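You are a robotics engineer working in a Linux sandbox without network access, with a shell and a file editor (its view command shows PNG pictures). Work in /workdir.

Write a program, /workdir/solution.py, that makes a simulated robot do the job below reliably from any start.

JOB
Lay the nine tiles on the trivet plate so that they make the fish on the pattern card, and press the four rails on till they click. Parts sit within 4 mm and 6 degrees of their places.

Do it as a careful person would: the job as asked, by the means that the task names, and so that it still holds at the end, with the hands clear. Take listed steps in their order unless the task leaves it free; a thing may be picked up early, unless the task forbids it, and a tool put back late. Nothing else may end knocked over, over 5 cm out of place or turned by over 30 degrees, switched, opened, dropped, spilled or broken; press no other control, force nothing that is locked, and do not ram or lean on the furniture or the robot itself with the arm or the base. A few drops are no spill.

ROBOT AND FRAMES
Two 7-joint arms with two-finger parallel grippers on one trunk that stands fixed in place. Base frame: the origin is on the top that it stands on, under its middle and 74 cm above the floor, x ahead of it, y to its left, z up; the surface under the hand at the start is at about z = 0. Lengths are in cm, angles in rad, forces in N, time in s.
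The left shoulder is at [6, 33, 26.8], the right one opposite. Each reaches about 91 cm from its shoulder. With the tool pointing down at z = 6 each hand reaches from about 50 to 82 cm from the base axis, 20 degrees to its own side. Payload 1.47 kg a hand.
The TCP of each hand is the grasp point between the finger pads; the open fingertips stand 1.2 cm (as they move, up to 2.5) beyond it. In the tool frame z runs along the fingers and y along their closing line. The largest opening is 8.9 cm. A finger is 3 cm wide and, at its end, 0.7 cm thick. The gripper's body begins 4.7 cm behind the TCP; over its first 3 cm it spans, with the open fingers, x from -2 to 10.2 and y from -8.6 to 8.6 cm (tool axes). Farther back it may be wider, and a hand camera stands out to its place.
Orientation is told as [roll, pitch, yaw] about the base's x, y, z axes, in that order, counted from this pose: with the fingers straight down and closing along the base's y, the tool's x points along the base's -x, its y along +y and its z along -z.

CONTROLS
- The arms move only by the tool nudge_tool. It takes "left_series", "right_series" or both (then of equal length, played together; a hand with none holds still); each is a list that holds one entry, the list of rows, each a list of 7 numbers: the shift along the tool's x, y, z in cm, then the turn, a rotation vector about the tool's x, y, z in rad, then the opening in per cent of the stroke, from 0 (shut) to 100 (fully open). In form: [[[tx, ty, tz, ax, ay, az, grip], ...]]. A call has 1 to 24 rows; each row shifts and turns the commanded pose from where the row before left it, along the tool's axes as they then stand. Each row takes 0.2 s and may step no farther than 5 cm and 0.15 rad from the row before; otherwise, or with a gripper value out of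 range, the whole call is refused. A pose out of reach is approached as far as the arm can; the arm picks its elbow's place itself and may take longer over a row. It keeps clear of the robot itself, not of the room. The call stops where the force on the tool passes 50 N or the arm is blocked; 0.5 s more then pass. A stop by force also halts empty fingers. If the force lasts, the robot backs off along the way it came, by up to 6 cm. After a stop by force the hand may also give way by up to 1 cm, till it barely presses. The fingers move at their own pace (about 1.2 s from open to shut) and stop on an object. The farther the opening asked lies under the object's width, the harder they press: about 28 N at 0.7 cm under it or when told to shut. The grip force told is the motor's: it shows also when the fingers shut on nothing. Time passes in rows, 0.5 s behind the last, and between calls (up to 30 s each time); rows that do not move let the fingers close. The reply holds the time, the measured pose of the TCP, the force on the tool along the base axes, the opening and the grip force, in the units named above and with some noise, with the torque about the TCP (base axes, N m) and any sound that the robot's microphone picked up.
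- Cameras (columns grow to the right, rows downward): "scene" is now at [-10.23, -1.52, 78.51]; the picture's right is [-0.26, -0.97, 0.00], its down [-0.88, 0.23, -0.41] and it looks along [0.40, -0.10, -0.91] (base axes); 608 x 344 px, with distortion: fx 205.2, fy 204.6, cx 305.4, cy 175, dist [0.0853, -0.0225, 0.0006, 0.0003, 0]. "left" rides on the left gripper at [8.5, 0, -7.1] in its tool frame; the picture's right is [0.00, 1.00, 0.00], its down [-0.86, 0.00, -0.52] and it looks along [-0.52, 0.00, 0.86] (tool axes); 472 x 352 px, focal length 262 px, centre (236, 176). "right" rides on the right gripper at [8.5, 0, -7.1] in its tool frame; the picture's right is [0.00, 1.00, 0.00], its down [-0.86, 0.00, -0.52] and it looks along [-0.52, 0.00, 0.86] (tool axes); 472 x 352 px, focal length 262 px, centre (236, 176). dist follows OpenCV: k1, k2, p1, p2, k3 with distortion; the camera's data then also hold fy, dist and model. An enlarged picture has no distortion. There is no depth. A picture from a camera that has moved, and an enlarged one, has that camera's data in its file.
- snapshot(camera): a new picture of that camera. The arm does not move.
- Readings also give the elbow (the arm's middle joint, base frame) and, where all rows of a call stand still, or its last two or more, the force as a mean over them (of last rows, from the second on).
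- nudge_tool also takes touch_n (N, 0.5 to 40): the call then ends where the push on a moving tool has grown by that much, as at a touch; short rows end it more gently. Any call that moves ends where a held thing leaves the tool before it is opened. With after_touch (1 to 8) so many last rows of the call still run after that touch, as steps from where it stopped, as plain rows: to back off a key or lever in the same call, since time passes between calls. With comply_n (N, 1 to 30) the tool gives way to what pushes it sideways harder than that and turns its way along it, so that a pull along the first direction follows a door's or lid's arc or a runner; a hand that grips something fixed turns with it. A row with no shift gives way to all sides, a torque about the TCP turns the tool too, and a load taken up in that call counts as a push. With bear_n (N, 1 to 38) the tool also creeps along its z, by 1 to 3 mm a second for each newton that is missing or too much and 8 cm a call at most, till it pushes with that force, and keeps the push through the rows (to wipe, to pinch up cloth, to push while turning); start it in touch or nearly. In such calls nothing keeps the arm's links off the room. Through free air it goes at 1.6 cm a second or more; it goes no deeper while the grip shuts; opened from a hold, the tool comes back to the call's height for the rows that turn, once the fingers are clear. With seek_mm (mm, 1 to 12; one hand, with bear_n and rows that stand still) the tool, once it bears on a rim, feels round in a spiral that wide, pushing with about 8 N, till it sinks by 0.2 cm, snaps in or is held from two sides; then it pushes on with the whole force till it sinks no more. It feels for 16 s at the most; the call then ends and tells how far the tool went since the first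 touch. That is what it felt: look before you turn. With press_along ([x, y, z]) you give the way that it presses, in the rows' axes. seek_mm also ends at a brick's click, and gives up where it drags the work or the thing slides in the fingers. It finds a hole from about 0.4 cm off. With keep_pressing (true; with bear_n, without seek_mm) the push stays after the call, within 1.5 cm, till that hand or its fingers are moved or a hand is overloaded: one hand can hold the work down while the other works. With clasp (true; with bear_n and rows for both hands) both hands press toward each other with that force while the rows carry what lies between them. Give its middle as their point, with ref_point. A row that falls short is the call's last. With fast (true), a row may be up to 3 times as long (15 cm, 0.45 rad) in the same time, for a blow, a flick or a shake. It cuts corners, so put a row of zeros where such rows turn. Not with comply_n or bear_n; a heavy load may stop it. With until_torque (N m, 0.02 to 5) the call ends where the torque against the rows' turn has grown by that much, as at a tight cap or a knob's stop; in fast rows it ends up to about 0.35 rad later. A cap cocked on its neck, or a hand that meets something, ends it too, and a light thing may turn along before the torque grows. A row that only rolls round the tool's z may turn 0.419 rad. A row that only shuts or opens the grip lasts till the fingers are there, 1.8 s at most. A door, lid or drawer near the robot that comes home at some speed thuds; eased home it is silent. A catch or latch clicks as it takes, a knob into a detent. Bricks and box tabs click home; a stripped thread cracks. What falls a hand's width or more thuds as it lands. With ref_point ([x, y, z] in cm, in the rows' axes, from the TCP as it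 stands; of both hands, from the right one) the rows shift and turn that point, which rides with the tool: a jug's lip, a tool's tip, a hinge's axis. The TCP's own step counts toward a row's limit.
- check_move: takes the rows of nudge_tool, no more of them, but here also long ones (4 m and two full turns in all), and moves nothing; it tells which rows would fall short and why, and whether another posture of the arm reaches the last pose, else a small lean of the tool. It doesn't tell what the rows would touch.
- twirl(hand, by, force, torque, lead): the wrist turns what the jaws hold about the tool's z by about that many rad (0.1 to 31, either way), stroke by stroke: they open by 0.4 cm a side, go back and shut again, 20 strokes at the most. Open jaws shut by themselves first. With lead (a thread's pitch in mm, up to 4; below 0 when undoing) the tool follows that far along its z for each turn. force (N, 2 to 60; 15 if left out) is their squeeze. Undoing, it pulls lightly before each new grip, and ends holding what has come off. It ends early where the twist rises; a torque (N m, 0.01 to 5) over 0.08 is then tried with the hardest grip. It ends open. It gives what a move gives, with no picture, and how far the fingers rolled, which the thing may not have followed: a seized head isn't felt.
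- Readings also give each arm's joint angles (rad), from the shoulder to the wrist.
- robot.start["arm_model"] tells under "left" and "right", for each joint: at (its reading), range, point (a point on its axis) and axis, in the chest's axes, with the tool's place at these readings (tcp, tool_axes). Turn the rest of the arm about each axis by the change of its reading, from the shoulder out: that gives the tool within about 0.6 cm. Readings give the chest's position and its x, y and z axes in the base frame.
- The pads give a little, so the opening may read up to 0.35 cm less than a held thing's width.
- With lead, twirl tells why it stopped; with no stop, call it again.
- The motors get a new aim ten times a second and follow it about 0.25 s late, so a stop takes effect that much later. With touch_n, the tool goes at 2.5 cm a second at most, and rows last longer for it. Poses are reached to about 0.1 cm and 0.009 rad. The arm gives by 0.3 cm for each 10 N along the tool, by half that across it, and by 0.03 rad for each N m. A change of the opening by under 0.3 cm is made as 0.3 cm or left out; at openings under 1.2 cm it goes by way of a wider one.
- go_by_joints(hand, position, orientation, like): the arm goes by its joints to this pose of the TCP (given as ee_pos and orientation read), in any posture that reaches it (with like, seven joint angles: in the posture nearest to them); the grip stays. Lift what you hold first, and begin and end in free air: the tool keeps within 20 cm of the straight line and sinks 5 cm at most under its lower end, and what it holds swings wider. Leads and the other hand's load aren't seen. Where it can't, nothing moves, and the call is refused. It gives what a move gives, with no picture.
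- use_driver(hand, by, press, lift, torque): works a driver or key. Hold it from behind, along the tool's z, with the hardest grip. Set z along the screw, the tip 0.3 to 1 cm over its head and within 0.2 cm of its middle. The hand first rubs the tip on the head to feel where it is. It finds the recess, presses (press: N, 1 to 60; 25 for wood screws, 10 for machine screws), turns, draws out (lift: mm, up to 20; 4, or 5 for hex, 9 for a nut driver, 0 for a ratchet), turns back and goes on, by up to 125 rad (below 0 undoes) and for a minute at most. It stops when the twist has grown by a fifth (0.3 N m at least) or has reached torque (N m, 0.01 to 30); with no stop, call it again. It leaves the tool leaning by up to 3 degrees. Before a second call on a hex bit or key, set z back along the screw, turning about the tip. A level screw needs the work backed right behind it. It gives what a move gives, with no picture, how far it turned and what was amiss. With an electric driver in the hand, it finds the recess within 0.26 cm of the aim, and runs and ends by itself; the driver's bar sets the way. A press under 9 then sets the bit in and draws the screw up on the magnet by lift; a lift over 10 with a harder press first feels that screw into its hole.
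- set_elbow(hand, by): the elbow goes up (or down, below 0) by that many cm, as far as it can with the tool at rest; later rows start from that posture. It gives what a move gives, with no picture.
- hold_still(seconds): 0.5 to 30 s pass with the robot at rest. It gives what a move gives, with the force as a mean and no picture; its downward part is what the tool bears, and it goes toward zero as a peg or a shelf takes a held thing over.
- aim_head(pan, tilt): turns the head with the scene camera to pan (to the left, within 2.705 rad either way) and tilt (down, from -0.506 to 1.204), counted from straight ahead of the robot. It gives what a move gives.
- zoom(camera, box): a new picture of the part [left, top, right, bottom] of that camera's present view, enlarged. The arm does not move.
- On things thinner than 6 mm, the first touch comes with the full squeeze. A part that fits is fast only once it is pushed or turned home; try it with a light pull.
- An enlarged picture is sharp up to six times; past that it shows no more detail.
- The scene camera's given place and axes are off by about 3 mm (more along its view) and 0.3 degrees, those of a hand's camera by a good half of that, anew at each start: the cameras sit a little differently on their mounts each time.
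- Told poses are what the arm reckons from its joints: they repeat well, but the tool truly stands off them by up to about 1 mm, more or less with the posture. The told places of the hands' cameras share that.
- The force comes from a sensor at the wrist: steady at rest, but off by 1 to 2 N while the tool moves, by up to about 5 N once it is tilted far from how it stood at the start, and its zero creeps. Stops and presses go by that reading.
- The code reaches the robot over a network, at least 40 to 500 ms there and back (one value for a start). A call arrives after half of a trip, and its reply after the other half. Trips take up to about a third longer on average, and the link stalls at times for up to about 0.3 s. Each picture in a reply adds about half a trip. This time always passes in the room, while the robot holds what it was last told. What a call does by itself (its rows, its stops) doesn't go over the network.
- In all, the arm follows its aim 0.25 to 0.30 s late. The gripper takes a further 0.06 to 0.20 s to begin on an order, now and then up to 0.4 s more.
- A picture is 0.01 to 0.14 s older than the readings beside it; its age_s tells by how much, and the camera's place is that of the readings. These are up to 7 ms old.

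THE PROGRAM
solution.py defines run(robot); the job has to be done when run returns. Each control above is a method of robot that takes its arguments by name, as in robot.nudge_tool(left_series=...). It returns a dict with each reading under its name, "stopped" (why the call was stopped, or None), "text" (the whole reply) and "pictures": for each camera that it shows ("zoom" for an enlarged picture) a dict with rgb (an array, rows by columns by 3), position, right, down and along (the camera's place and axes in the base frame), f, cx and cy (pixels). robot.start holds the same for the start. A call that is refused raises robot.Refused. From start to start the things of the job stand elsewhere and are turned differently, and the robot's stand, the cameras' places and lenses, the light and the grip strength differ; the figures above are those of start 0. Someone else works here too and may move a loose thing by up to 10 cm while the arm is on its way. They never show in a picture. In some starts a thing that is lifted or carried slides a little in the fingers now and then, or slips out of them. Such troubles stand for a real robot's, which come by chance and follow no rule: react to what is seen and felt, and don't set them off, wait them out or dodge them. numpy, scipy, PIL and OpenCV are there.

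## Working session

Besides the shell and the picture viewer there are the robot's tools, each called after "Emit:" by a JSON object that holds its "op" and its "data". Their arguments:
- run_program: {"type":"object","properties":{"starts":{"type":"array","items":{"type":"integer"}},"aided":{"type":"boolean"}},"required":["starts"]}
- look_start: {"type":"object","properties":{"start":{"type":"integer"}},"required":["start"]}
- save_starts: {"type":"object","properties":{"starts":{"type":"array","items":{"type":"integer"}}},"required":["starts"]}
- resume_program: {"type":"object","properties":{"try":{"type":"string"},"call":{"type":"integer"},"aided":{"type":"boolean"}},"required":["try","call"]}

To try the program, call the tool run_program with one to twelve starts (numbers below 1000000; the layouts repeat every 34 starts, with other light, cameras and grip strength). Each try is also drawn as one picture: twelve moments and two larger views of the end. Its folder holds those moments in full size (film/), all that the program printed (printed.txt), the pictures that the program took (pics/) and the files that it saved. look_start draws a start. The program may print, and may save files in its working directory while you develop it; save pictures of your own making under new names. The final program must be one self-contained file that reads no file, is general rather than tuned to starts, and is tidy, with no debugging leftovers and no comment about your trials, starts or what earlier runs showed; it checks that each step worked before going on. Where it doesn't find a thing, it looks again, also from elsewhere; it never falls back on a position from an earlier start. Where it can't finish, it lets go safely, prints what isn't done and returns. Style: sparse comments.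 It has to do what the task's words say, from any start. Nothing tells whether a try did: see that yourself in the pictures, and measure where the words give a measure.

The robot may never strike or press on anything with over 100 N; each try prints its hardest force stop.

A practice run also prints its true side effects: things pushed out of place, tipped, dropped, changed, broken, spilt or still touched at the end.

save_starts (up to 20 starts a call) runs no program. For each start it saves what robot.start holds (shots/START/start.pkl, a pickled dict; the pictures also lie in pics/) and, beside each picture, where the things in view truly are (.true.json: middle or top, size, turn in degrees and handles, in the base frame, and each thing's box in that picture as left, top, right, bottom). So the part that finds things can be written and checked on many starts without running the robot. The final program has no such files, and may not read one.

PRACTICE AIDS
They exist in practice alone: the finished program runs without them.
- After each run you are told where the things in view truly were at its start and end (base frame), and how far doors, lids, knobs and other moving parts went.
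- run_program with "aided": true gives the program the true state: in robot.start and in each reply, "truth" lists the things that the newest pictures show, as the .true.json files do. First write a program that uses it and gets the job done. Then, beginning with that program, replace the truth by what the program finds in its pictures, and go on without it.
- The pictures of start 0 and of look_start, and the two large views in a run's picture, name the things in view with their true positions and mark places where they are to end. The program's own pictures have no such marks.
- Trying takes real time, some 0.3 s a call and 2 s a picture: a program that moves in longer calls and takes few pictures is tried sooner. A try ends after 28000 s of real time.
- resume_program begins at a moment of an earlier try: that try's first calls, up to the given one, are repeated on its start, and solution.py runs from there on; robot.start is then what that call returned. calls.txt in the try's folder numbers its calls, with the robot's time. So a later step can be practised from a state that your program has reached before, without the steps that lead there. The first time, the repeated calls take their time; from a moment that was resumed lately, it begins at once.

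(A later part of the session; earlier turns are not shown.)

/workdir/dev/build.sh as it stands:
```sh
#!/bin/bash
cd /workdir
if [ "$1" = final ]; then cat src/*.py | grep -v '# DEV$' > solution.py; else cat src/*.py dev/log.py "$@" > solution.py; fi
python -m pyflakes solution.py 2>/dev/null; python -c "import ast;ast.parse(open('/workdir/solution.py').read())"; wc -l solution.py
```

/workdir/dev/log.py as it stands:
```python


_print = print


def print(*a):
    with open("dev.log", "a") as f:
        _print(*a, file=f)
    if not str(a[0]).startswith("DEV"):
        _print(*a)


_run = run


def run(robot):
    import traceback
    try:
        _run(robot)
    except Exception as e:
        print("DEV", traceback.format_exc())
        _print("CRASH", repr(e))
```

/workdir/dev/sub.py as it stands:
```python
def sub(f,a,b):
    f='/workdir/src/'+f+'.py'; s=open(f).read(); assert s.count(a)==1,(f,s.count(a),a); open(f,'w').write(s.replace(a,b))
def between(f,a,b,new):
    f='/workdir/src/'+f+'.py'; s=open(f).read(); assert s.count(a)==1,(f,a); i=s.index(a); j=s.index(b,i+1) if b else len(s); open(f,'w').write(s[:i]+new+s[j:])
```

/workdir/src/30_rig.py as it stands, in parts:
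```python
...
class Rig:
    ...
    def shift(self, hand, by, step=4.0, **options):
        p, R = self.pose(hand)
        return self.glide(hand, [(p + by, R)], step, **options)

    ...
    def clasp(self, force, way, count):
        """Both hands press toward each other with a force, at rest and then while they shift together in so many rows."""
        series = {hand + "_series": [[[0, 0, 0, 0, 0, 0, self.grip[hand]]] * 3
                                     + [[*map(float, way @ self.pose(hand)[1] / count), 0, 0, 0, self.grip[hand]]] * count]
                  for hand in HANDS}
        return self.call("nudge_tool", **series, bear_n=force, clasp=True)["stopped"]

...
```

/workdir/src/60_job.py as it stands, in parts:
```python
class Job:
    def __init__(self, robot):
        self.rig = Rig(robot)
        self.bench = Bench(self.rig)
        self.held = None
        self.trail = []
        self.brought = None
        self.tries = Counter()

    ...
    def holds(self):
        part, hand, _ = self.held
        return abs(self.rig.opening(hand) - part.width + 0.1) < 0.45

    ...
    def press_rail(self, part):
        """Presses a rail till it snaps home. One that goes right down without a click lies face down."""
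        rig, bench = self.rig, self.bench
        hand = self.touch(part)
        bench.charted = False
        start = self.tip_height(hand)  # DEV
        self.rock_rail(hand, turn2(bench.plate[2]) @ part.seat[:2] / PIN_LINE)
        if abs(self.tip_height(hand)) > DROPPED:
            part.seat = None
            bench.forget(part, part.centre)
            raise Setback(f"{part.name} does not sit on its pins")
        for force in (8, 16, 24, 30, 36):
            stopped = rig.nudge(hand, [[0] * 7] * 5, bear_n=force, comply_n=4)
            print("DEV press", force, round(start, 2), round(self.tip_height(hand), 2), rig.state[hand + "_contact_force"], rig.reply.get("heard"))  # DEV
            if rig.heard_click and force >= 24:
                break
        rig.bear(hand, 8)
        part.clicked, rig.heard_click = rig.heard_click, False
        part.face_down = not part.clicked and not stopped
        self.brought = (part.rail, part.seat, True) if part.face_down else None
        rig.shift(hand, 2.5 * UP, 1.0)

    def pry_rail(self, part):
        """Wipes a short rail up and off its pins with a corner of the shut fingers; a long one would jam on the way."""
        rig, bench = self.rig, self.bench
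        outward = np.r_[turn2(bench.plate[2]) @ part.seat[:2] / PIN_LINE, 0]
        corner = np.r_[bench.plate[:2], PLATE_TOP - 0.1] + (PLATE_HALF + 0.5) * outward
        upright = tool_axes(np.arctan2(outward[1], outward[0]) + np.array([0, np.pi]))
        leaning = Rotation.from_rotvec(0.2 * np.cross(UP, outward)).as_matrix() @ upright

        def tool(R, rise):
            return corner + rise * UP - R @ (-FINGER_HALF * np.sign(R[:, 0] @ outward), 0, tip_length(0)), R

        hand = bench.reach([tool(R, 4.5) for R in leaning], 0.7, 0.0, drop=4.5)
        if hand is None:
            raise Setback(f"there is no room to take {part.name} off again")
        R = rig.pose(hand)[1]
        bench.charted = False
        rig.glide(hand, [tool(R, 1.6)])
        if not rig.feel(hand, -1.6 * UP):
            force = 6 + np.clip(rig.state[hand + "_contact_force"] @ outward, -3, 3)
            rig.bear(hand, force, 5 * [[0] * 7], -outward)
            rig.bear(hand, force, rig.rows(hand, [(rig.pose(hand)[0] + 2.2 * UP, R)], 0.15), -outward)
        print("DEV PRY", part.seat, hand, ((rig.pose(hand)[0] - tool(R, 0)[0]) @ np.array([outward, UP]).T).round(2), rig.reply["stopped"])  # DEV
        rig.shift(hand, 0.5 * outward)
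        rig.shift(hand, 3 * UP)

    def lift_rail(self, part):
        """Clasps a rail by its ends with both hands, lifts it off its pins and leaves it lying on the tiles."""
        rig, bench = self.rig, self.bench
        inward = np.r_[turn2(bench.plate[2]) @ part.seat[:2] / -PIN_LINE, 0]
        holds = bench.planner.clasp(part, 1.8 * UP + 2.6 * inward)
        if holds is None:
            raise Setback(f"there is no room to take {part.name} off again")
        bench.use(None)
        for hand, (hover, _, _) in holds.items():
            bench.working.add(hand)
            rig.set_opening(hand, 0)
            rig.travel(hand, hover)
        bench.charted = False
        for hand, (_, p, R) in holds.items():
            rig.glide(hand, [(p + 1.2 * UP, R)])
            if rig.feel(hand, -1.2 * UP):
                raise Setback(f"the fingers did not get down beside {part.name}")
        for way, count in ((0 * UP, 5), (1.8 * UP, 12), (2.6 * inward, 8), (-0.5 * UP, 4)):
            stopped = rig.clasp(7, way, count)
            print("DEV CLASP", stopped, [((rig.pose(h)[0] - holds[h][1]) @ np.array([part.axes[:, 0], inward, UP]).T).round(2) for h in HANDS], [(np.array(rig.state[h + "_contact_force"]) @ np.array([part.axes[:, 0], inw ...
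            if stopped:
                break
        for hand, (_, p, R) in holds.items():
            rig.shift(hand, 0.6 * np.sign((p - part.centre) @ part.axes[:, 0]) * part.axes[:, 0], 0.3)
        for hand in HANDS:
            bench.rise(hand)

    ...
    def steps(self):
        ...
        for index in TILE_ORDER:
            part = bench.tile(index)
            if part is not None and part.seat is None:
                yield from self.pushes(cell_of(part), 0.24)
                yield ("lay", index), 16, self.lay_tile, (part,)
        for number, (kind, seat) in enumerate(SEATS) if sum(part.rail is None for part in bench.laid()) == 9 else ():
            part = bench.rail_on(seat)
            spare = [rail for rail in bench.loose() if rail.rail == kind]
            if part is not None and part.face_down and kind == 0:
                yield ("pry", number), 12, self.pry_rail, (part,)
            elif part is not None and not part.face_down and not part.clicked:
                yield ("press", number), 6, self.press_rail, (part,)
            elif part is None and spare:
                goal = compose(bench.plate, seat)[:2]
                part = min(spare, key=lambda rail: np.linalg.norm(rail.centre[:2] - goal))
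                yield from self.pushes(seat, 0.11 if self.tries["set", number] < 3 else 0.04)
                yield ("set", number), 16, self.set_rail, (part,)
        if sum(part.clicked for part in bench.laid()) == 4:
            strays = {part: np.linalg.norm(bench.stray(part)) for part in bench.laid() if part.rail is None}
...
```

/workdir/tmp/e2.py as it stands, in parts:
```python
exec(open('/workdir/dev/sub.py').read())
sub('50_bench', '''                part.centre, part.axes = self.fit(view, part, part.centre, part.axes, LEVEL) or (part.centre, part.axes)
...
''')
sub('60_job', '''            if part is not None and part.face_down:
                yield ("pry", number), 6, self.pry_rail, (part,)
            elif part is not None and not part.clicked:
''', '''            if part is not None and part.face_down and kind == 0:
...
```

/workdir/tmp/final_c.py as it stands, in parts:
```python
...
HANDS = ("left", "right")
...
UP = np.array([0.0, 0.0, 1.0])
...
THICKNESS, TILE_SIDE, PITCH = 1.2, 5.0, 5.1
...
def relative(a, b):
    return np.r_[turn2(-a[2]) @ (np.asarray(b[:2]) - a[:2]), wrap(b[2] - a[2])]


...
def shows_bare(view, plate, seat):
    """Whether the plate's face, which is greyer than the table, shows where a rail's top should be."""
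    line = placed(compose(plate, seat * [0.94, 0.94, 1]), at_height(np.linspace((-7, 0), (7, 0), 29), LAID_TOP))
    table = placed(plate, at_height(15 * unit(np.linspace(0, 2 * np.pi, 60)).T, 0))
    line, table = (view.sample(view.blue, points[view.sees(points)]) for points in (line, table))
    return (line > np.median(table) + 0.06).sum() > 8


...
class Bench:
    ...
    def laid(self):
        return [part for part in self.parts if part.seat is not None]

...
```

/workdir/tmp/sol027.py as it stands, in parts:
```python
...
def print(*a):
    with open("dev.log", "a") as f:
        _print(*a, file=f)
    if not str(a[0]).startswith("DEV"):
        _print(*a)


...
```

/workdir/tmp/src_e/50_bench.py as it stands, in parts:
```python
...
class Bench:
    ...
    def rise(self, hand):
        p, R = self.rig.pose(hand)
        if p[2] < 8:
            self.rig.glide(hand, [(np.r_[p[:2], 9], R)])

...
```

View /workdir/runs/059_start136/film.png

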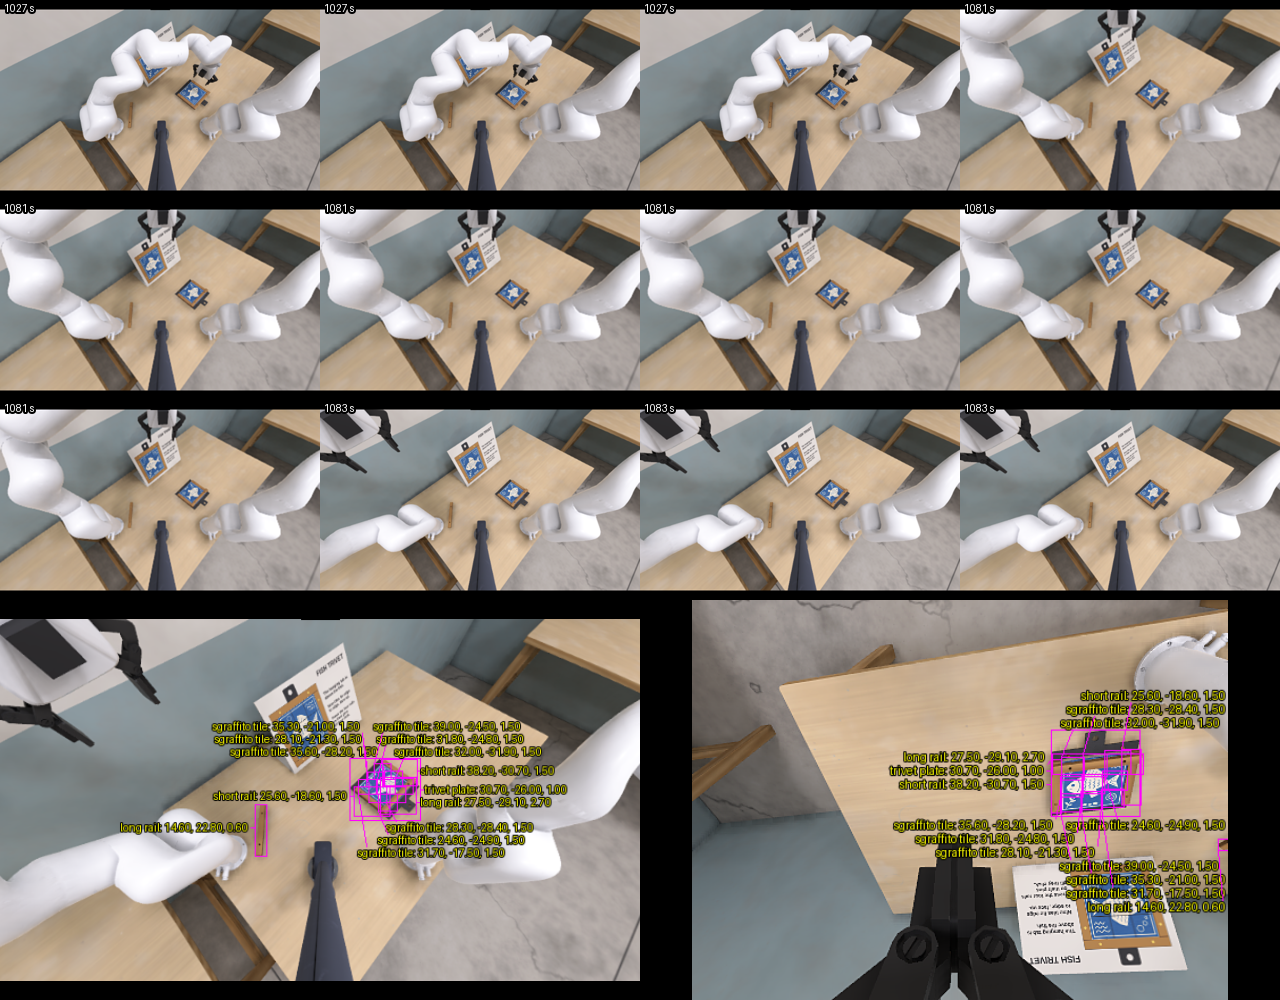

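```bash
cd /workdir && cat > tmp/e.py <<'E'
exec(open('/workdir/dev/sub.py').read())
between('60_job','    def pry_rail(self','    def lift_rail(self','')
sub('60_job','''            if part is not None and part.face_down and kind == 0:
                yield ("pry", number), 12, self.pry_rail, (part,)
            elif part is not None and not part.face_down and not part.clicked:''','''            if part is not None and part.face_down:
                yield ("lift", number), 5, self.lift_rail, (part,)
            elif part is not None and not part.clicked:''')
sub('60_job','''        for way, count in ((0 * UP, 5), (1.8 * UP, 12), (2.6 * inward, 8), (-0.5 * UP, 4)):
            stopped = rig.clasp(7, way, count)
''','''        for way, count in ((0 * UP, 5), (1.8 * UP, 12), (2.6 * inward, 8), (-0.5 * UP, 4)):
            stopped = rig.clasp(7, way, count)
''')
sub('60_job','''        for hand, (_, p, R) in holds.items():
            rig.shift(hand, 0.6 * np.sign((p - part.centre) @ part.axes[:, 0]) * part.axes[:, 0], 0.3)
        for hand in HANDS:
            bench.rise(hand)
''','''        for hand, (_, p, _) in holds.items():
            rig.shift(hand, 0.6 * np.sign((p - part.centre) @ part.axes[:, 0]) * part.axes[:, 0], 0.3)
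        for hand in HANDS:
            bench.rise(hand)
        part.seat = None
        part.centre = part.centre + 2.6 * inward + THICKNESS * UP
''')
E
python tmp/e.py; grep -n "askew" -B4 -A7 src/50_bench.py; grep -n "def lift_rail" -A32 src/60_job.py
```

```text
396-                measure = all(other.distance(part.centre - UP) > 3.5 for other in self.loose() if self.over_plate(other))
397-            else:
398-                fit = self.fit(view, part, part.centre, part.axes, LEVEL)
399-                part.centre, part.axes = fit or (part.centre, part.axes)
400:                askew = not fit or abs(np.sin(relative(self.plate, part.pose)[2] - part.seat[2])) > 0.028
401:                measure = askew if part.face_down else not part.clicked and shows_bare(view, self.plate, part.seat)
402-                print("DEV BARE", part.name, part.seat) if measure else 0  # DEV
403-            if measure:
404-                part.seat = None
405-                if self.refind(view, part):
406-                    self.adopt(part)
407-        self.charted = True
408-        print("DEV strays", *[f"{p.tile}:{(10 * self.stray(p) @ turn2(self.plate[2])).round(1)}" for p in self.laid() if p.rail is None]) if len(self.laid()) == 13 else 0  # DEV
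435:    def lift_rail(self, part):
436-        """Clasps a rail by its ends with both hands, lifts it off its pins and leaves it lying on the tiles."""
437-        rig, bench = self.rig, self.bench
438-        inward = np.r_[turn2(bench.plate[2]) @ part.seat[:2] / -PIN_LINE, 0]
439-        holds = bench.planner.clasp(part, 1.8 * UP + 2.6 * inward)
440-        if holds is None:
441-            raise Setback(f"there is no room to take {part.name} off again")
442-        bench.use(None)
443-        for hand, (hover, _, _) in holds.items():
444-            bench.working.add(hand)
445-            rig.set_opening(hand, 0)
446-            rig.travel(hand, hover)
447-        bench.charted = False
448-        for hand, (_, p, R) in holds.items():
449-            rig.glide(hand, [(p + 1.2 * UP, R)])
450-            if rig.feel(hand, -1.2 * UP):
451-                raise Setback(f"the fingers did not get down beside {part.name}")
452-        for way, count in ((0 * UP, 5), (1.8 * UP, 12), (2.6 * inward, 8), (-0.5 * UP, 4)):
453-            stopped = rig.clasp(7, way, count)
454-            print("DEV CLASP", stopped, [((rig.pose(h)[0] - holds[h][1]) @ np.array([part.axes[:, 0], inward, UP]).T).round(2) for h in HANDS], [(np.array(rig.state[h + "_contact_force"]) @ np.array([part.axes[:, 0], inward, UP]).T).round(1) for h in HANDS])  # DEV
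455-            if stopped:
456-                break
457-        for hand, (_, p, _) in holds.items():
458-            rig.shift(hand, 0.6 * np.sign((p - part.centre) @ part.axes[:, 0]) * part.axes[:, 0], 0.3)
459-        for hand in HANDS:
460-            bench.rise(hand)
461-        part.seat = None
462-        part.centre = part.centre + 2.6 * inward + THICKNESS * UP
463-
464-    def turn_over(self, part, seat):
465-        """Lets the held rail roll off the pins of a seat, onto its other face or half way there."""
466-        self.sight_held()
467-        self.lower(seat * [1.06, 1.06, 1])
```

```bash
cd /workdir && cat > tmp/e.py <<'E'
exec(open('/workdir/dev/sub.py').read())
sub('50_bench','''                askew = not fit or abs(np.sin(relative(self.plate, part.pose)[2] - part.seat[2])) > 0.028
                measure = askew if part.face_down else not part.clicked and shows_bare(view, self.plate, part.seat)
''','''                measure = not part.clicked and shows_bare(view, self.plate, part.seat)
''')
sub('60_job','''        self.brought = (part.rail, part.seat, True) if part.face_down else None
''','''        self.brought = None
''')
sub('60_job','''        holds = bench.planner.clasp(part, 1.8 * UP + 2.6 * inward)
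''','''        lift, aside = 1.8 * UP, 2.6 * inward
        holds = bench.planner.clasp(part, lift + aside)
''')
sub('60_job','''((0 * UP, 5), (1.8 * UP, 12), (2.6 * inward, 8), (-0.5 * UP, 4))''','''((0 * UP, 5), (lift, 12), (aside, 8), (-0.5 * UP, 4))''')
sub('60_job','''part.centre + 2.6 * inward + THICKNESS * UP''','''part.centre + aside + THICKNESS * UP''')
sub('60_job','''            if stopped:
                break
        for hand, (_, p, _)''','''            if stopped:
                break
        for hand, (_, p, _)''')
E
python tmp/e.py; cat > dev/flip.py <<'E'


_set = Job.set_rail
_state = {}


def _bad_set(self, part):
    if not _state:
        rng = np.random.default_rng(int(abs(self.rig.robot.start["left_ee_pos"][0] * 1000 + self.rig.robot.start["right_ee_pos"][1] * 777)))
        _state["at"] = {int(rng.integers(9, 11)): rng.random() < 0.5, int(rng.choice([11, 12])): 1}
    if _state["at"].pop(len(self.bench.laid()), 0):
        print("DEV MISPLACE flip", len(self.bench.laid()), self.rig.state["t"])
        part.face_down = True
    return _set(self, part)


Job.set_rail = _bad_set
E
cat dev/sum.sh; dev/build.sh dev/flip.py
```

```text
#!/bin/bash
# condensed log: only unusual events
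for d in "$@"; do echo "== $d"; grep -E "ROLL|swept|PRY|TURNED|TIPPING|SWEEP|STOPPED|REST|ASTRAY|SETBACK|DRAG|STAGING|PUSH|REFUSED|CRASH|Error|carry stopped|found|TIME|Stopped|lacks" $d/dev.log | sed 's/DEV //; s/  */ /g' | cut -c1-${W:-130} | uniq -c | sed 's/^ *1 //' ; done
2336 solution.py
```

Emit:
{"op": "run_program", "data": {"starts": [136,124,127,130,133,135,144,145,146,126,138,141]}}

```text
start 136: the program ran to its end; ended at 1167 s after 674 calls; force stops 0; side effects: none; picture: runs/060_start136/film.png
truly, at the start (base frame, cm): trivet plate middle [30.7, -26.0, 1.0], turned 136.0 degrees; sgraffito tile middle [50.3, -41.4, 0.6], turned 135.0 degrees; sgraffito tile middle [-6.6, -6.4, 0.6], turned 109.0 degrees; sgraffito tile middle [6.1, -9.2, 0.6], turned 139.0 degrees; sgraffito tile middle [59.5, -47.5, 0.6], turned 56.0 degrees; sgraffito tile middle [12.9, -19.7, 0.6], turned -97.0 degrees; sgraffito tile middle [49.1, -14.2, 0.6], turned 87.0 degrees; sgraffito tile middle [54.2, -33.3, 0.6], turned 93.0 degrees; sgraffito tile middle [23.0, -8.1, 0.6], turned -120.0 degrees; sgraffito tile middle [37.8, -2.9, 0.6], turned -107.0 degrees; long rail middle [14.5, 19.2, 0.6], turned 3.0 degrees; short rail middle [27.0, 7.9, 0.6], turned 102.0 degrees; long rail middle [63.7, -33.0, 0.6], turned -46.0 degrees; short rail middle [72.9, -22.8, 0.6], turned 140.0 degrees; pattern card middle [60.0, 3.4, 13.3], turned -45.0 degrees
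truly, at the end (base frame, cm): trivet plate middle [30.7, -26.0, 1.0], turned 136.0 degrees; sgraffito tile middle [32.1, -31.8, 1.5], turned 137.0 degrees; sgraffito tile middle [28.5, -28.4, 1.5], turned 136.0 degrees; sgraffito tile middle [24.8, -24.8, 1.5], turned 136.0 degrees; sgraffito tile middle [35.7, -28.2, 1.5], turned 136.0 degrees; sgraffito tile middle [32.0, -24.8, 1.5], turned 136.0 degrees; sgraffito tile middle [28.4, -21.3, 1.5], turned 136.0 degrees; sgraffito tile middle [39.0, -24.5, 1.5], turned 136.0 degrees; sgraffito tile middle [35.4, -21.1, 1.5], turned 136.0 degrees; sgraffito tile middle [31.8, -17.6, 1.5], turned 136.0 degrees; long rail middle [38.0, -18.4, 1.5], turned -44.0 degrees; short rail middle [25.6, -18.6, 1.5], turned 136.0 degrees; long rail middle [25.8, -31.0, 1.5], turned -44.0 degrees; short rail middle [38.2, -30.7, 1.5], turned 136.0 degrees
Setback: the right arm was held up: None.
The fish is laid and the four rails are pressed on.

start 124: the program ran to its end; ended at 845 s after 510 calls; force stops 0; side effects: none; picture: runs/060_start124/film.png
truly, at the start (base frame, cm): trivet plate middle [39.2, 13.8, 1.0], turned -130.0 degrees; sgraffito tile middle [32.5, -19.7, 0.6], turned -135.0 degrees; sgraffito tile middle [44.6, 31.5, 0.6], turned 139.0 degrees; sgraffito tile middle [55.8, 42.0, 0.6], turned -162.0 degrees; sgraffito tile middle [19.3, -0.8, 0.6], turned -54.0 degrees; sgraffito tile middle [57.5, 61.5, 0.6], turned 128.0 degrees; sgraffito tile middle [25.3, 29.8, 0.6], turned 3.0 degrees; sgraffito tile middle [9.7, 20.1, 0.6], turned 79.0 degrees; sgraffito tile middle [31.6, 50.2, 0.6], turned -30.0 degrees; sgraffito tile middle [64.0, 51.7, 0.6], turned 65.0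 degrees; long rail middle [60.2, 34.3, 0.6], turned 41.0 degrees; short rail middle [64.3, 25.7, 0.6], turned -76.0 degrees; long rail middle [23.7, -7.3, 0.6], turned -135.0 degrees; short rail middle [23.4, -16.5, 0.6], turned -46.0 degrees; pattern card middle [60.0, -3.4, 13.3], turned -135.0 degrees
truly, at the end (base frame, cm): trivet plate middle [39.2, 13.8, 1.0], turned -130.0 degrees; sgraffito tile middle [44.9, 15.7, 1.5], turned -129.0 degrees; sgraffito tile middle [41.7, 11.8, 1.5], turned -129.0 degrees; sgraffito tile middle [38.5, 7.9, 1.5], turned -129.0 degrees; sgraffito tile middle [41.1, 18.9, 1.5], turned -129.0 degrees; sgraffito tile middle [37.9, 15.0, 1.5], turned -129.0 degrees; sgraffito tile middle [34.7, 11.1, 1.5], turned -129.0 degrees; sgraffito tile middle [37.2, 22.1, 1.5], turned -130.0 degrees; sgraffito tile middle [34.0, 18.2, 1.5], turned -129.0 degrees; sgraffito tile middle [30.9, 14.3, 1.5], turned -129.0 degrees; long rail middle [31.1, 20.5, 1.5], turned 50.0 degrees; short rail middle [43.4, 21.7, 1.5], turned -130.0 degrees; long rail middle [44.6, 9.4, 1.5], turned -129.0 degrees; short rail middle [32.3, 8.2, 1.5], turned -130.0 degrees
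Setback: tile 7 is not in the fingers.
The fish is laid and the four rails are pressed on.

start 127: the program ran to its end; ended at 933 s after 538 calls; force stops 0; side effects: none; picture: runs/060_start127/film.png
truly, at the start (base frame, cm): trivet plate middle [33.9, -12.8, 1.0], turned -89.0 degrees; sgraffito tile middle [0.3, -22.0, 0.6], turned 175.0 degrees; sgraffito tile middle [2.9, 19.1, 0.6], turned 34.0 degrees; sgraffito tile middle [20.5, 6.0, 0.6], turned -178.0 degrees; sgraffito tile middle [29.6, 3.3, 0.6], turned -156.0 degrees; sgraffito tile middle [29.1, -36.1, 0.6], turned -135.0 degrees; sgraffito tile middle [26.8, -27.4, 0.6], turned -85.0 degrees; sgraffito tile middle [49.7, 19.5, 0.6], turned 40.0 degrees; sgraffito tile middle [27.2, 21.2, 0.6], turned -134.0 degrees; long rail middle [38.1, 8.7, 0.6], turned -91.0 degrees; short rail middle [42.5, 9.0, 0.6], turned 0.0 degrees; long rail middle [36.7, -40.8, 0.6], turned -90.0 degrees; short rail middle [51.6, -44.2, 0.6], turned 53.0 degrees; pattern card middle [58.1, -11.3, 13.3], turned -91.0 degrees
truly, at the end (base frame, cm): trivet plate middle [33.9, -12.8, 1.0], turned -89.0 degrees; sgraffito tile middle [37.1, -7.7, 1.5], turned -90.0 degrees; sgraffito tile middle [37.2, -12.7, 1.5], turned -89.0 degrees; sgraffito tile middle [37.3, -17.8, 1.5], turned -89.0 degrees; sgraffito tile middle [32.1, -7.8, 1.5], turned -89.0 degrees; sgraffito tile middle [32.2, -12.8, 1.5], turned -89.0 degrees; sgraffito tile middle [32.3, -17.8, 1.5], turned -89.0 degrees; sgraffito tile middle [27.1, -7.8, 1.5], turned -90.0 degrees; sgraffito tile middle [27.1, -12.8, 1.5], turned -90.0 degrees; sgraffito tile middle [27.2, -17.8, 1.5], turned -89.0 degrees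; long rail middle [23.3, -12.9, 1.5], turned -89.0 degrees; short rail middle [32.0, -4.0, 1.5], turned 91.0 degrees; long rail middle [40.8, -12.7, 1.5], turned -89.0 degrees; short rail middle [32.2, -21.5, 1.5], turned -89.0 degrees
The fish is laid and the four rails are pressed on.

start 130: the program ran to its end; ended at 1467 s after 842 calls; force stops 2, the hardest at 50 N; side effects: none; picture: runs/060_start130/film.png
truly, at the start (base frame, cm): trivet plate middle [31.7, -15.5, 1.0], turned -90.0 degrees; sgraffito tile middle [18.8, -38.5, 0.6], turned -112.0 degrees; sgraffito tile middle [26.6, 6.0, 0.6], turned -55.0 degrees; sgraffito tile middle [27.4, 16.5, 0.6], turned -94.0 degrees; sgraffito tile middle [29.1, -40.5, 0.6], turned -61.0 degrees; sgraffito tile middle [12.7, -11.9, 0.6], turned 3.0 degrees; sgraffito tile middle [27.1, -30.0, 0.6], turned -179.0 degrees; sgraffito tile middle [16.1, 5.8, 0.6], turned 151.0 degrees; sgraffito tile middle [41.4, 5.2, 0.6], turned 108.0 degrees; long rail middle [52.1, 13.5, 0.6], turned 4.0 degrees; short rail middle [37.8, 30.5, 0.6], turned 134.0 degrees; long rail middle [35.9, -40.7, 0.6], turned -87.0 degrees; short rail middle [48.4, -48.7, 0.6], turned 155.0 degrees; pattern card middle [57.2, -15.3, 13.3], turned -93.0 degrees
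truly, at the end (base frame, cm): trivet plate middle [31.6, -15.5, 1.0], turned -90.0 degrees; sgraffito tile middle [34.9, -10.5, 1.5], turned -90.0 degrees; sgraffito tile middle [34.9, -15.6, 1.5], turned -90.0 degrees; sgraffito tile middle [34.8, -20.6, 1.5], turned -90.0 degrees; sgraffito tile middle [29.9, -10.5, 1.5], turned -90.0 degrees; sgraffito tile middle [29.9, -15.5, 1.5], turned -90.0 degrees; sgraffito tile middle [29.8, -20.6, 1.5], turned -90.0 degrees; sgraffito tile middle [24.8, -10.4, 1.5], turned -90.0 degrees; sgraffito tile middle [24.9, -15.4, 1.5], turned -90.0 degrees; sgraffito tile middle [24.8, -20.5, 1.5], turned -90.0 degrees; long rail middle [21.1, -15.5, 1.5], turned -90.0 degrees; short rail middle [29.9, -6.8, 1.5], turned 90.0 degrees; long rail middle [38.6, -15.5, 1.5], turned 90.0 degrees; short rail middle [29.8, -24.2, 1.5], turned -90.0 degrees
Setback: tile 2 is not in the fingers.
Setback: a long rail is not where it was seen.
The fish is laid and the four rails are pressed on.

start 133: the program ran to its end; ended at 1531 s after 754 calls; force stops 0; side effects: none; picture: runs/060_start133/film.png
truly, at the start (base frame, cm): trivet plate middle [35.5, -21.7, 1.0], turned -88.0 degrees; sgraffito tile middle [46.6, -39.6, 0.6], turned 97.0 degrees; sgraffito tile middle [12.4, -16.7, 0.6], turned 173.0 degrees; sgraffito tile middle [20.5, 0.3, 0.6], turned -172.0 degrees; sgraffito tile middle [34.3, -54.7, 0.6], turned -8.0 degrees; sgraffito tile middle [17.4, -28.8, 0.6], turned -63.0 degrees; sgraffito tile middle [48.1, -49.1, 0.6], turned -61.0 degrees; sgraffito tile middle [26.9, -39.9, 0.6], turned -175.0 degrees; sgraffito tile middle [26.8, 22.6, 0.6], turned 174.0 degrees; sgraffito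 tile middle [14.7, 9.4, 0.6], turned -162.0 degrees; long rail middle [39.8, 8.2, 0.6], turned -54.0 degrees; short rail middle [29.5, 9.8, 0.6], turned -173.0 degrees; short rail middle [51.3, -25.6, 0.6], turned -173.0 degrees; pattern card middle [64.8, -22.3, 13.3], turned -91.0 degrees
truly, at the end (base frame, cm): trivet plate middle [35.5, -21.7, 1.0], turned -87.0 degrees; sgraffito tile middle [38.4, -16.4, 1.5], turned -87.0 degrees; sgraffito tile middle [38.7, -21.5, 1.5], turned -87.0 degrees; sgraffito tile middle [38.9, -26.5, 1.5], turned -87.0 degrees; sgraffito tile middle [33.4, -16.7, 1.5], turned -87.0 degrees; sgraffito tile middle [33.7, -21.7, 1.5], turned -87.0 degrees; sgraffito tile middle [33.9, -26.8, 1.5], turned -87.0 degrees; sgraffito tile middle [28.4, -17.0, 1.5], turned -87.0 degrees; sgraffito tile middle [28.7, -22.1, 1.5], turned -87.0 degrees; sgraffito tile middle [28.9, -27.1, 1.5], turned -87.0 degrees; long rail middle [42.4, -21.4, 1.5], turned -87.0 degrees; short rail middle [33.3, -13.1, 1.5], turned -87.0 degrees; long rail middle [25.0, -22.2, 1.5], turned -88.0 degrees; short rail middle [34.1, -30.5, 1.5], turned 92.0 degrees
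Setback: there is no room to push tile 6.
Setback: there is no room to push tile 6.
Setback: there is no room to push tile 6.
Setback: there is no room to push tile 6.
Setback: there is no room to push tile 6.
Setback: there is no room to push tile 6.
Setback: there is no room to push tile 9.
Setback: there is no room to push tile 9.
Setback: there is no room to push tile 9.
Setback: there is no room to push tile 9.
Setback: there is no room to push tile 9.
Setback: there is no room to push tile 9.
Setback: a short rail is not in the fingers.
The fish is laid and the four rails are pressed on.

start 135: the program ran to its end; ended at 1284 s after 732 calls; force stops 2, the hardest at 50 N; side effects: none; picture: runs/060_start135/film.png
truly, at the start (base frame, cm): trivet plate middle [41.6, -10.9, 1.0], turned -44.0 degrees; sgraffito tile middle [45.7, -44.6, 0.6], turned 145.0 degrees; sgraffito tile middle [58.0, -20.4, 0.6], turned -48.0 degrees; sgraffito tile middle [12.5, -18.1, 0.6], turned -77.0 degrees; sgraffito tile middle [53.4, -33.7, 0.6], turned 119.0 degrees; sgraffito tile middle [20.5, -31.2, 0.6], turned 166.0 degrees; sgraffito tile middle [25.2, -22.0, 0.6], turned -49.0 degrees; sgraffito tile middle [34.3, -28.4, 0.6], turned 27.0 degrees; sgraffito tile middle [4.1, 13.0, 0.6], turned -119.0 degrees; sgraffito tile middle [24.1, -0.3, 0.6], turned -86.0 degrees; long rail middle [3.1, -14.5, 0.6], turned 59.0 degrees; short rail middle [15.6, 7.4, 0.6], turned -8.0 degrees; long rail middle [65.9, -43.0, 0.6], turned 128.0 degrees; short rail middle [37.9, -39.4, 0.6], turned 117.0 degrees; pattern card middle [68.2, -4.2, 13.3], turned -46.0 degrees
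truly, at the end (base frame, cm): trivet plate middle [41.6, -10.9, 1.0], turned -44.0 degrees; sgraffito tile middle [40.2, -5.0, 1.5], turned -43.0 degrees; sgraffito tile middle [43.8, -8.5, 1.5], turned -44.0 degrees; sgraffito tile middle [47.5, -12.0, 1.5], turned -44.0 degrees; sgraffito tile middle [36.7, -8.6, 1.5], turned -43.0 degrees; sgraffito tile middle [40.3, -12.1, 1.5], turned -44.0 degrees; sgraffito tile middle [44.0, -15.6, 1.5], turned -44.0 degrees; sgraffito tile middle [33.3, -12.2, 1.5], turned -43.0 degrees; sgraffito tile middle [37.0, -15.9, 1.5], turned -44.0 degrees; sgraffito tile middle [40.6, -19.3, 1.5], turned -44.0 degrees; long rail middle [34.3, -18.5, 1.5], turned -44.0 degrees; short rail middle [34.0, -6.2, 1.5], turned -44.0 degrees; long rail middle [46.4, -5.9, 1.5], turned 136.0 degrees; short rail middle [46.7, -18.2, 1.5], turned 136.0 degrees
Setback: the fingers did not get down round tile 5.
Setback: a short rail is not where it was seen.
The fish is laid and the four rails are pressed on.

start 144: the program ran to its end; ended at 858 s after 487 calls; force stops 1, the hardest at 50 N; side effects: none; picture: runs/060_start144/film.png
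truly, at the start (base frame, cm): trivet plate middle [33.4, -11.8, 1.0], turned -37.0 degrees; sgraffito tile middle [51.6, -28.6, 0.6], turned -144.0 degrees; sgraffito tile middle [24.0, -31.9, 0.6], turned -151.0 degrees; sgraffito tile middle [17.8, -24.0, 0.6], turned -62.0 degrees; sgraffito tile middle [14.5, -4.9, 0.6], turned -99.0 degrees; sgraffito tile middle [45.2, -23.9, 0.6], turned 173.0 degrees; sgraffito tile middle [36.6, -45.0, 0.6], turned -113.0 degrees; sgraffito tile middle [-1.8, -9.8, 0.6], turned 44.0 degrees; sgraffito tile middle [14.0, 17.7, 0.6], turned 91.0 degrees; long rail middle [24.8, 7.6, 0.6], turned 38.0 degrees; short rail middle [26.5, 24.8, 0.6], turned -179.0 degrees; long rail middle [55.4, -22.0, 0.6], turned -39.0 degrees; short rail middle [54.7, -8.9, 0.6], turned -135.0 degrees; pattern card middle [54.1, 10.2, 13.3], turned -47.0 degrees
truly, at the end (base frame, cm): trivet plate middle [33.4, -11.8, 1.0], turned -37.0 degrees; sgraffito tile middle [31.4, -6.2, 1.5], turned -37.0 degrees; sgraffito tile middle [35.4, -9.2, 1.5], turned -37.0 degrees; sgraffito tile middle [39.4, -12.3, 1.5], turned -37.0 degrees; sgraffito tile middle [28.3, -10.1, 1.5], turned -37.0 degrees; sgraffito tile middle [32.3, -13.2, 1.5], turned -37.0 degrees; sgraffito tile middle [36.3, -16.2, 1.5], turned -37.0 degrees; sgraffito tile middle [25.3, -14.2, 1.5], turned -37.0 degrees; sgraffito tile middle [29.3, -17.1, 1.5], turned -37.0 degrees; sgraffito tile middle [33.2, -20.2, 1.5], turned -37.0 degrees; long rail middle [27.0, -20.2, 1.5], turned -37.0 degrees; short rail middle [39.2, -18.5, 1.5], turned 142.0 degrees; long rail middle [37.6, -6.3, 1.5], turned -37.0 degrees; short rail middle [25.3, -7.9, 1.5], turned 142.0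 degrees
The fish is laid and the four rails are pressed on.

start 145: the program ran to its end; ended at 1262 s after 702 calls; force stops 1, the hardest at 50 N; side effects: none; picture: runs/060_start145/film.png
truly, at the start (base frame, cm): trivet plate middle [41.5, -15.1, 1.0], turned -53.0 degrees; sgraffito tile middle [42.4, -51.8, 0.6], turned 33.0 degrees; sgraffito tile middle [11.0, -4.9, 0.6], turned 177.0 degrees; sgraffito tile middle [25.1, -5.9, 0.6], turned -62.0 degrees; sgraffito tile middle [54.5, -40.9, 0.6], turned 174.0 degrees; sgraffito tile middle [21.4, -20.0, 0.6], turned -48.0 degrees; sgraffito tile middle [59.6, -21.5, 0.6], turned 11.0 degrees; sgraffito tile middle [33.5, -38.5, 0.6], turned -12.0 degrees; sgraffito tile middle [9.5, 7.6, 0.6], turned 112.0 degrees; sgraffito tile middle [22.7, -34.9, 0.6], turned 117.0 degrees; long rail middle [23.5, 7.4, 0.6], turned -46.0 degrees; short rail middle [27.6, 12.4, 0.6], turned -124.0 degrees; long rail middle [49.0, -34.7, 0.6], turned -126.0 degrees; short rail middle [63.7, -38.5, 0.6], turned 37.0 degrees; pattern card middle [63.1, -2.5, 13.3], turned -44.0 degrees
truly, at the end (base frame, cm): trivet plate middle [41.5, -15.1, 1.0], turned -53.0 degrees; sgraffito tile middle [41.1, -9.1, 1.5], turned -53.0 degrees; sgraffito tile middle [44.1, -13.1, 1.5], turned -53.0 degrees; sgraffito tile middle [47.1, -17.1, 1.5], turned -53.0 degrees; sgraffito tile middle [37.1, -12.1, 1.5], turned -53.0 degrees; sgraffito tile middle [40.1, -16.1, 1.5], turned -53.0 degrees; sgraffito tile middle [43.1, -20.1, 1.5], turned -53.0 degrees; sgraffito tile middle [33.1, -15.1, 1.5], turned -53.0 degrees; sgraffito tile middle [36.1, -19.1, 1.5], turned -53.0 degrees;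 sgraffito tile middle [39.1, -23.1, 1.5], turned -53.0 degrees; long rail middle [33.1, -21.4, 1.5], turned -53.0 degrees; short rail middle [34.8, -9.1, 1.5], turned -53.0 degrees; long rail middle [47.1, -10.9, 1.5], turned 127.0 degrees; short rail middle [45.3, -23.1, 1.5], turned -53.0 degrees
Setback: tile 9 is not in the fingers.
Setback: tile 9 is not in the fingers.
Setback: a short rail is not in the fingers.
The fish is laid and the four rails are pressed on.

start 146: the program ran to its end; ended at 1119 s after 640 calls; force stops 0; side effects: none; picture: runs/060_start146/film.png
truly, at the start (base frame, cm): trivet plate middle [35.8, -20.0, 1.0], turned -90.0 degrees; sgraffito tile middle [29.4, 4.4, 0.6], turned 115.0 degrees; sgraffito tile middle [28.3, 17.9, 0.6], turned 44.0 degrees; sgraffito tile middle [35.1, -42.7, 0.6], turned 28.0 degrees; sgraffito tile middle [25.1, -4.7, 0.6], turned 98.0 degrees; sgraffito tile middle [34.3, -59.4, 0.6], turned 34.0 degrees; sgraffito tile middle [17.0, -23.7, 0.6], turned -172.0 degrees; sgraffito tile middle [9.6, 2.2, 0.6], turned 28.0 degrees; sgraffito tile middle [16.6, -9.2, 0.6], turned 58.0 degrees; long rail middle [38.8, 16.0, 0.6], turned -96.0 degrees; short rail middle [57.6, 5.7, 0.6], turned -72.0 degrees; long rail middle [35.0, -34.1, 0.6], turned -10.0 degrees; short rail middle [43.4, -47.1, 0.6], turned -18.0 degrees; pattern card middle [64.5, -24.1, 13.3], turned -85.0 degrees
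truly, at the end (base frame, cm): trivet plate middle [35.8, -20.0, 1.0], turned -90.0 degrees; sgraffito tile middle [39.1, -14.9, 1.5], turned -90.0 degrees; sgraffito tile middle [39.0, -19.9, 1.5], turned -90.0 degrees; sgraffito tile middle [39.0, -24.9, 1.5], turned -90.0 degrees; sgraffito tile middle [34.1, -14.9, 1.5], turned -90.0 degrees; sgraffito tile middle [34.0, -19.9, 1.5], turned -90.0 degrees; sgraffito tile middle [34.0, -25.0, 1.5], turned -90.0 degrees; sgraffito tile middle [29.1, -14.9, 1.5], turned -90.0 degrees; sgraffito tile middle [29.0, -20.0, 1.5], turned -90.0 degrees; sgraffito tile middle [29.0, -25.0, 1.5], turned -90.0 degrees; long rail middle [25.2, -19.9, 1.5], turned -90.0 degrees; short rail middle [34.0, -11.2, 1.5], turned -90.0 degrees; long rail middle [42.7, -20.0, 1.5], turned 90.0 degrees; short rail middle [34.0, -28.7, 1.5], turned -90.0 degrees
The fish is laid and the four rails are pressed on.

start 126: the program ran to its end; ended at 1964 s after 1174 calls; force stops 0; side effects: none; picture: runs/060_start126/film.png
truly, at the start (base frame, cm): trivet plate middle [42.5, -13.3, 1.0], turned 175.0 degrees; sgraffito tile middle [26.8, -34.2, 0.6], turned 5.0 degrees; sgraffito tile middle [23.4, -5.1, 0.6], turned -18.0 degrees; sgraffito tile middle [39.1, 31.2, 0.6], turned 104.0 degrees; sgraffito tile middle [25.7, -48.7, 0.6], turned -7.0 degrees; sgraffito tile middle [14.9, -11.0, 0.6], turned 88.0 degrees; sgraffito tile middle [34.3, 5.4, 0.6], turned 50.0 degrees; sgraffito tile middle [26.1, -20.3, 0.6], turned 179.0 degrees; sgraffito tile middle [27.9, 16.1, 0.6], turned 18.0 degrees; sgraffito tile middle [18.7, 15.3, 0.6], turned 105.0 degrees; long rail middle [43.6, 12.1,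 0.6], turned -80.0 degrees; short rail middle [56.3, 18.0, 0.6], turned -81.0 degrees; long rail middle [39.3, -45.0, 0.6], turned -66.0 degrees; short rail middle [55.6, -38.4, 0.6], turned 155.0 degrees; pattern card middle [64.5, -7.9, 13.3], turned -90.0 degrees
truly, at the end (base frame, cm): trivet plate middle [42.5, -13.3, 1.0], turned 175.0 degrees; sgraffito tile middle [47.2, -16.9, 1.5], turned 175.0 degrees; sgraffito tile middle [42.2, -16.5, 1.5], turned 175.0 degrees; sgraffito tile middle [37.2, -16.2, 1.5], turned 175.0 degrees; sgraffito tile middle [47.7, -11.9, 1.5], turned 175.0 degrees; sgraffito tile middle [42.7, -11.4, 1.5], turned 174.0 degrees; sgraffito tile middle [37.6, -11.2, 1.5], turned 175.0 degrees; sgraffito tile middle [48.0, -6.9, 1.5], turned 175.0 degrees; sgraffito tile middle [43.0, -6.4, 1.5], turned 174.0 degrees; sgraffito tile middle [38.0, -6.2, 1.5], turned 175.0 degrees; long rail middle [41.8, -20.2, 1.5], turned -5.0 degrees; short rail middle [33.9, -10.7, 1.5], turned -5.0 degrees; long rail middle [43.5, -2.8, 1.5], turned 175.0 degrees; short rail middle [51.4, -12.3, 1.5], turned 175.0 degrees
Setback: the fingers did not get down round tile 6.
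Setback: a short rail is not where it was seen.
Setback: a long rail is not where it was seen.
Setback: a long rail is not in the fingers.
Setback: a long rail is not where it was seen.
The fish is laid and the four rails are pressed on.

start 138: the program ran to its end; ended at 1615 s after 912 calls; force stops 1, the hardest at 50 N; side effects: none; picture: runs/060_start138/film.png
truly, at the start (base frame, cm): trivet plate middle [34.3, -20.4, 1.0], turned 91.0 degrees; sgraffito tile middle [32.8, -39.2, 0.6], turned -143.0 degrees; sgraffito tile middle [36.0, -3.1, 0.6], turned 29.0 degrees; sgraffito tile middle [25.6, -2.4, 0.6], turned 90.0 degrees; sgraffito tile middle [47.3, -37.6, 0.6], turned -109.0 degrees; sgraffito tile middle [47.6, 1.6, 0.6], turned -90.0 degrees; sgraffito tile middle [39.0, -47.1, 0.6], turned -87.0 degrees; sgraffito tile middle [14.7, -15.3, 0.6], turned 91.0 degrees; sgraffito tile middle [27.7, 10.7, 0.6], turned -84.0 degrees; sgraffito tile middle [17.7, 5.6, 0.6], turned -165.0 degrees; long rail middle [41.2, 21.8, 0.6], turned 52.0 degrees; short rail middle [49.8, -12.1, 0.6], turned 1.0 degrees; short rail middle [57.2, -50.5, 0.6], turned -125.0 degrees; pattern card middle [64.4, -19.3, 13.3], turned -93.0 degrees
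truly, at the end (base frame, cm): trivet plate middle [34.3, -20.4, 1.0], turned 91.0 degrees; sgraffito tile middle [31.1, -25.5, 1.5], turned 91.0 degrees; sgraffito tile middle [31.1, -20.4, 1.5], turned 91.0 degrees; sgraffito tile middle [31.1, -15.4, 1.5], turned 91.0 degrees; sgraffito tile middle [36.1, -25.4, 1.5], turned 91.0 degrees; sgraffito tile middle [36.1, -20.3, 1.5], turned 91.0 degrees; sgraffito tile middle [36.1, -15.3, 1.5], turned 91.0 degrees; sgraffito tile middle [41.1, -25.3, 1.5], turned 91.0 degrees; sgraffito tile middle [41.1, -20.3, 1.5], turned 91.0 degrees; sgraffito tile middle [41.1, -15.3, 1.5], turned 91.0 degrees; long rail middle [42.3, -20.1, 2.7], turned 91.0 degrees; short rail middle [36.3, -29.1, 1.5], turned 91.0 degrees; long rail middle [27.4, -20.5, 1.5], turned 91.0 degrees; short rail middle [36.0, -11.6, 1.5], turned 91.0 degrees
Setback: tile 3 is not in the fingers.
Setback: a long rail is not in the fingers.
Setback: a long rail is not where it was seen.
Setback: a long rail is not in the fingers.
Setback: a long rail is not where it was seen.
Not done: 1 of the rails are not pressed on.

start 141: the program ran to its end; ended at 1339 s after 689 calls; force stops 0; side effects: none; picture: runs/060_start141/film.png
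truly, at the start (base frame, cm): trivet plate middle [38.9, -19.3, 1.0], turned 172.0 degrees; sgraffito tile middle [28.1, -52.4, 0.6], turned 131.0 degrees; sgraffito tile middle [24.4, -0.5, 0.6], turned -77.0 degrees; sgraffito tile middle [18.6, 8.2, 0.6], turned 117.0 degrees; sgraffito tile middle [16.3, -23.8, 0.6], turned 90.0 degrees; sgraffito tile middle [29.7, 18.6, 0.6], turned -178.0 degrees; sgraffito tile middle [29.7, -37.6, 0.6], turned -179.0 degrees; sgraffito tile middle [21.0, -15.1, 0.6], turned 111.0 degrees; sgraffito tile middle [33.4, 5.6, 0.6], turned -172.0 degrees; long rail middle [40.4, 8.1, 0.6], turned -89.0 degrees; short rail middle [46.0, 9.5, 0.6], turned -3.0 degrees; long rail middle [42.0, -45.9, 0.6], turned -84.0 degrees; short rail middle [47.7, -42.3, 0.6], turned -5.0 degrees; pattern card middle [63.9, -19.1, 13.3], turned -92.0 degrees
truly, at the end (base frame, cm): trivet plate middle [38.9, -19.3, 1.0], turned 171.0 degrees; sgraffito tile middle [43.5, -23.2, 1.5], turned 171.0 degrees; sgraffito tile middle [38.5, -22.6, 1.5], turned 172.0 degrees; sgraffito tile middle [33.5, -21.8, 1.5], turned 171.0 degrees; sgraffito tile middle [44.2, -18.2, 1.5], turned 171.0 degrees; sgraffito tile middle [39.2, -17.7, 1.5], turned 171.0 degrees; sgraffito tile middle [34.2, -16.8, 1.5], turned 171.0 degrees; sgraffito tile middle [44.9, -13.3, 1.5], turned 172.0 degrees; sgraffito tile middle [39.9, -12.7, 1.5], turned 171.0 degrees; sgraffito tile middle [34.9, -11.9, 1.5], turned 171.0 degrees; long rail middle [37.9, -26.1, 1.5], turned -8.0 degrees; short rail middle [30.6, -16.2, 1.5], turned -8.0 degrees; long rail middle [40.5, -8.8, 1.5], turned -8.0 degrees; short rail middle [47.9, -18.8, 1.5], turned -9.0 degrees
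Setback: tile 5 is not in the fingers.
The fish is laid and the four rails are pressed on.
```

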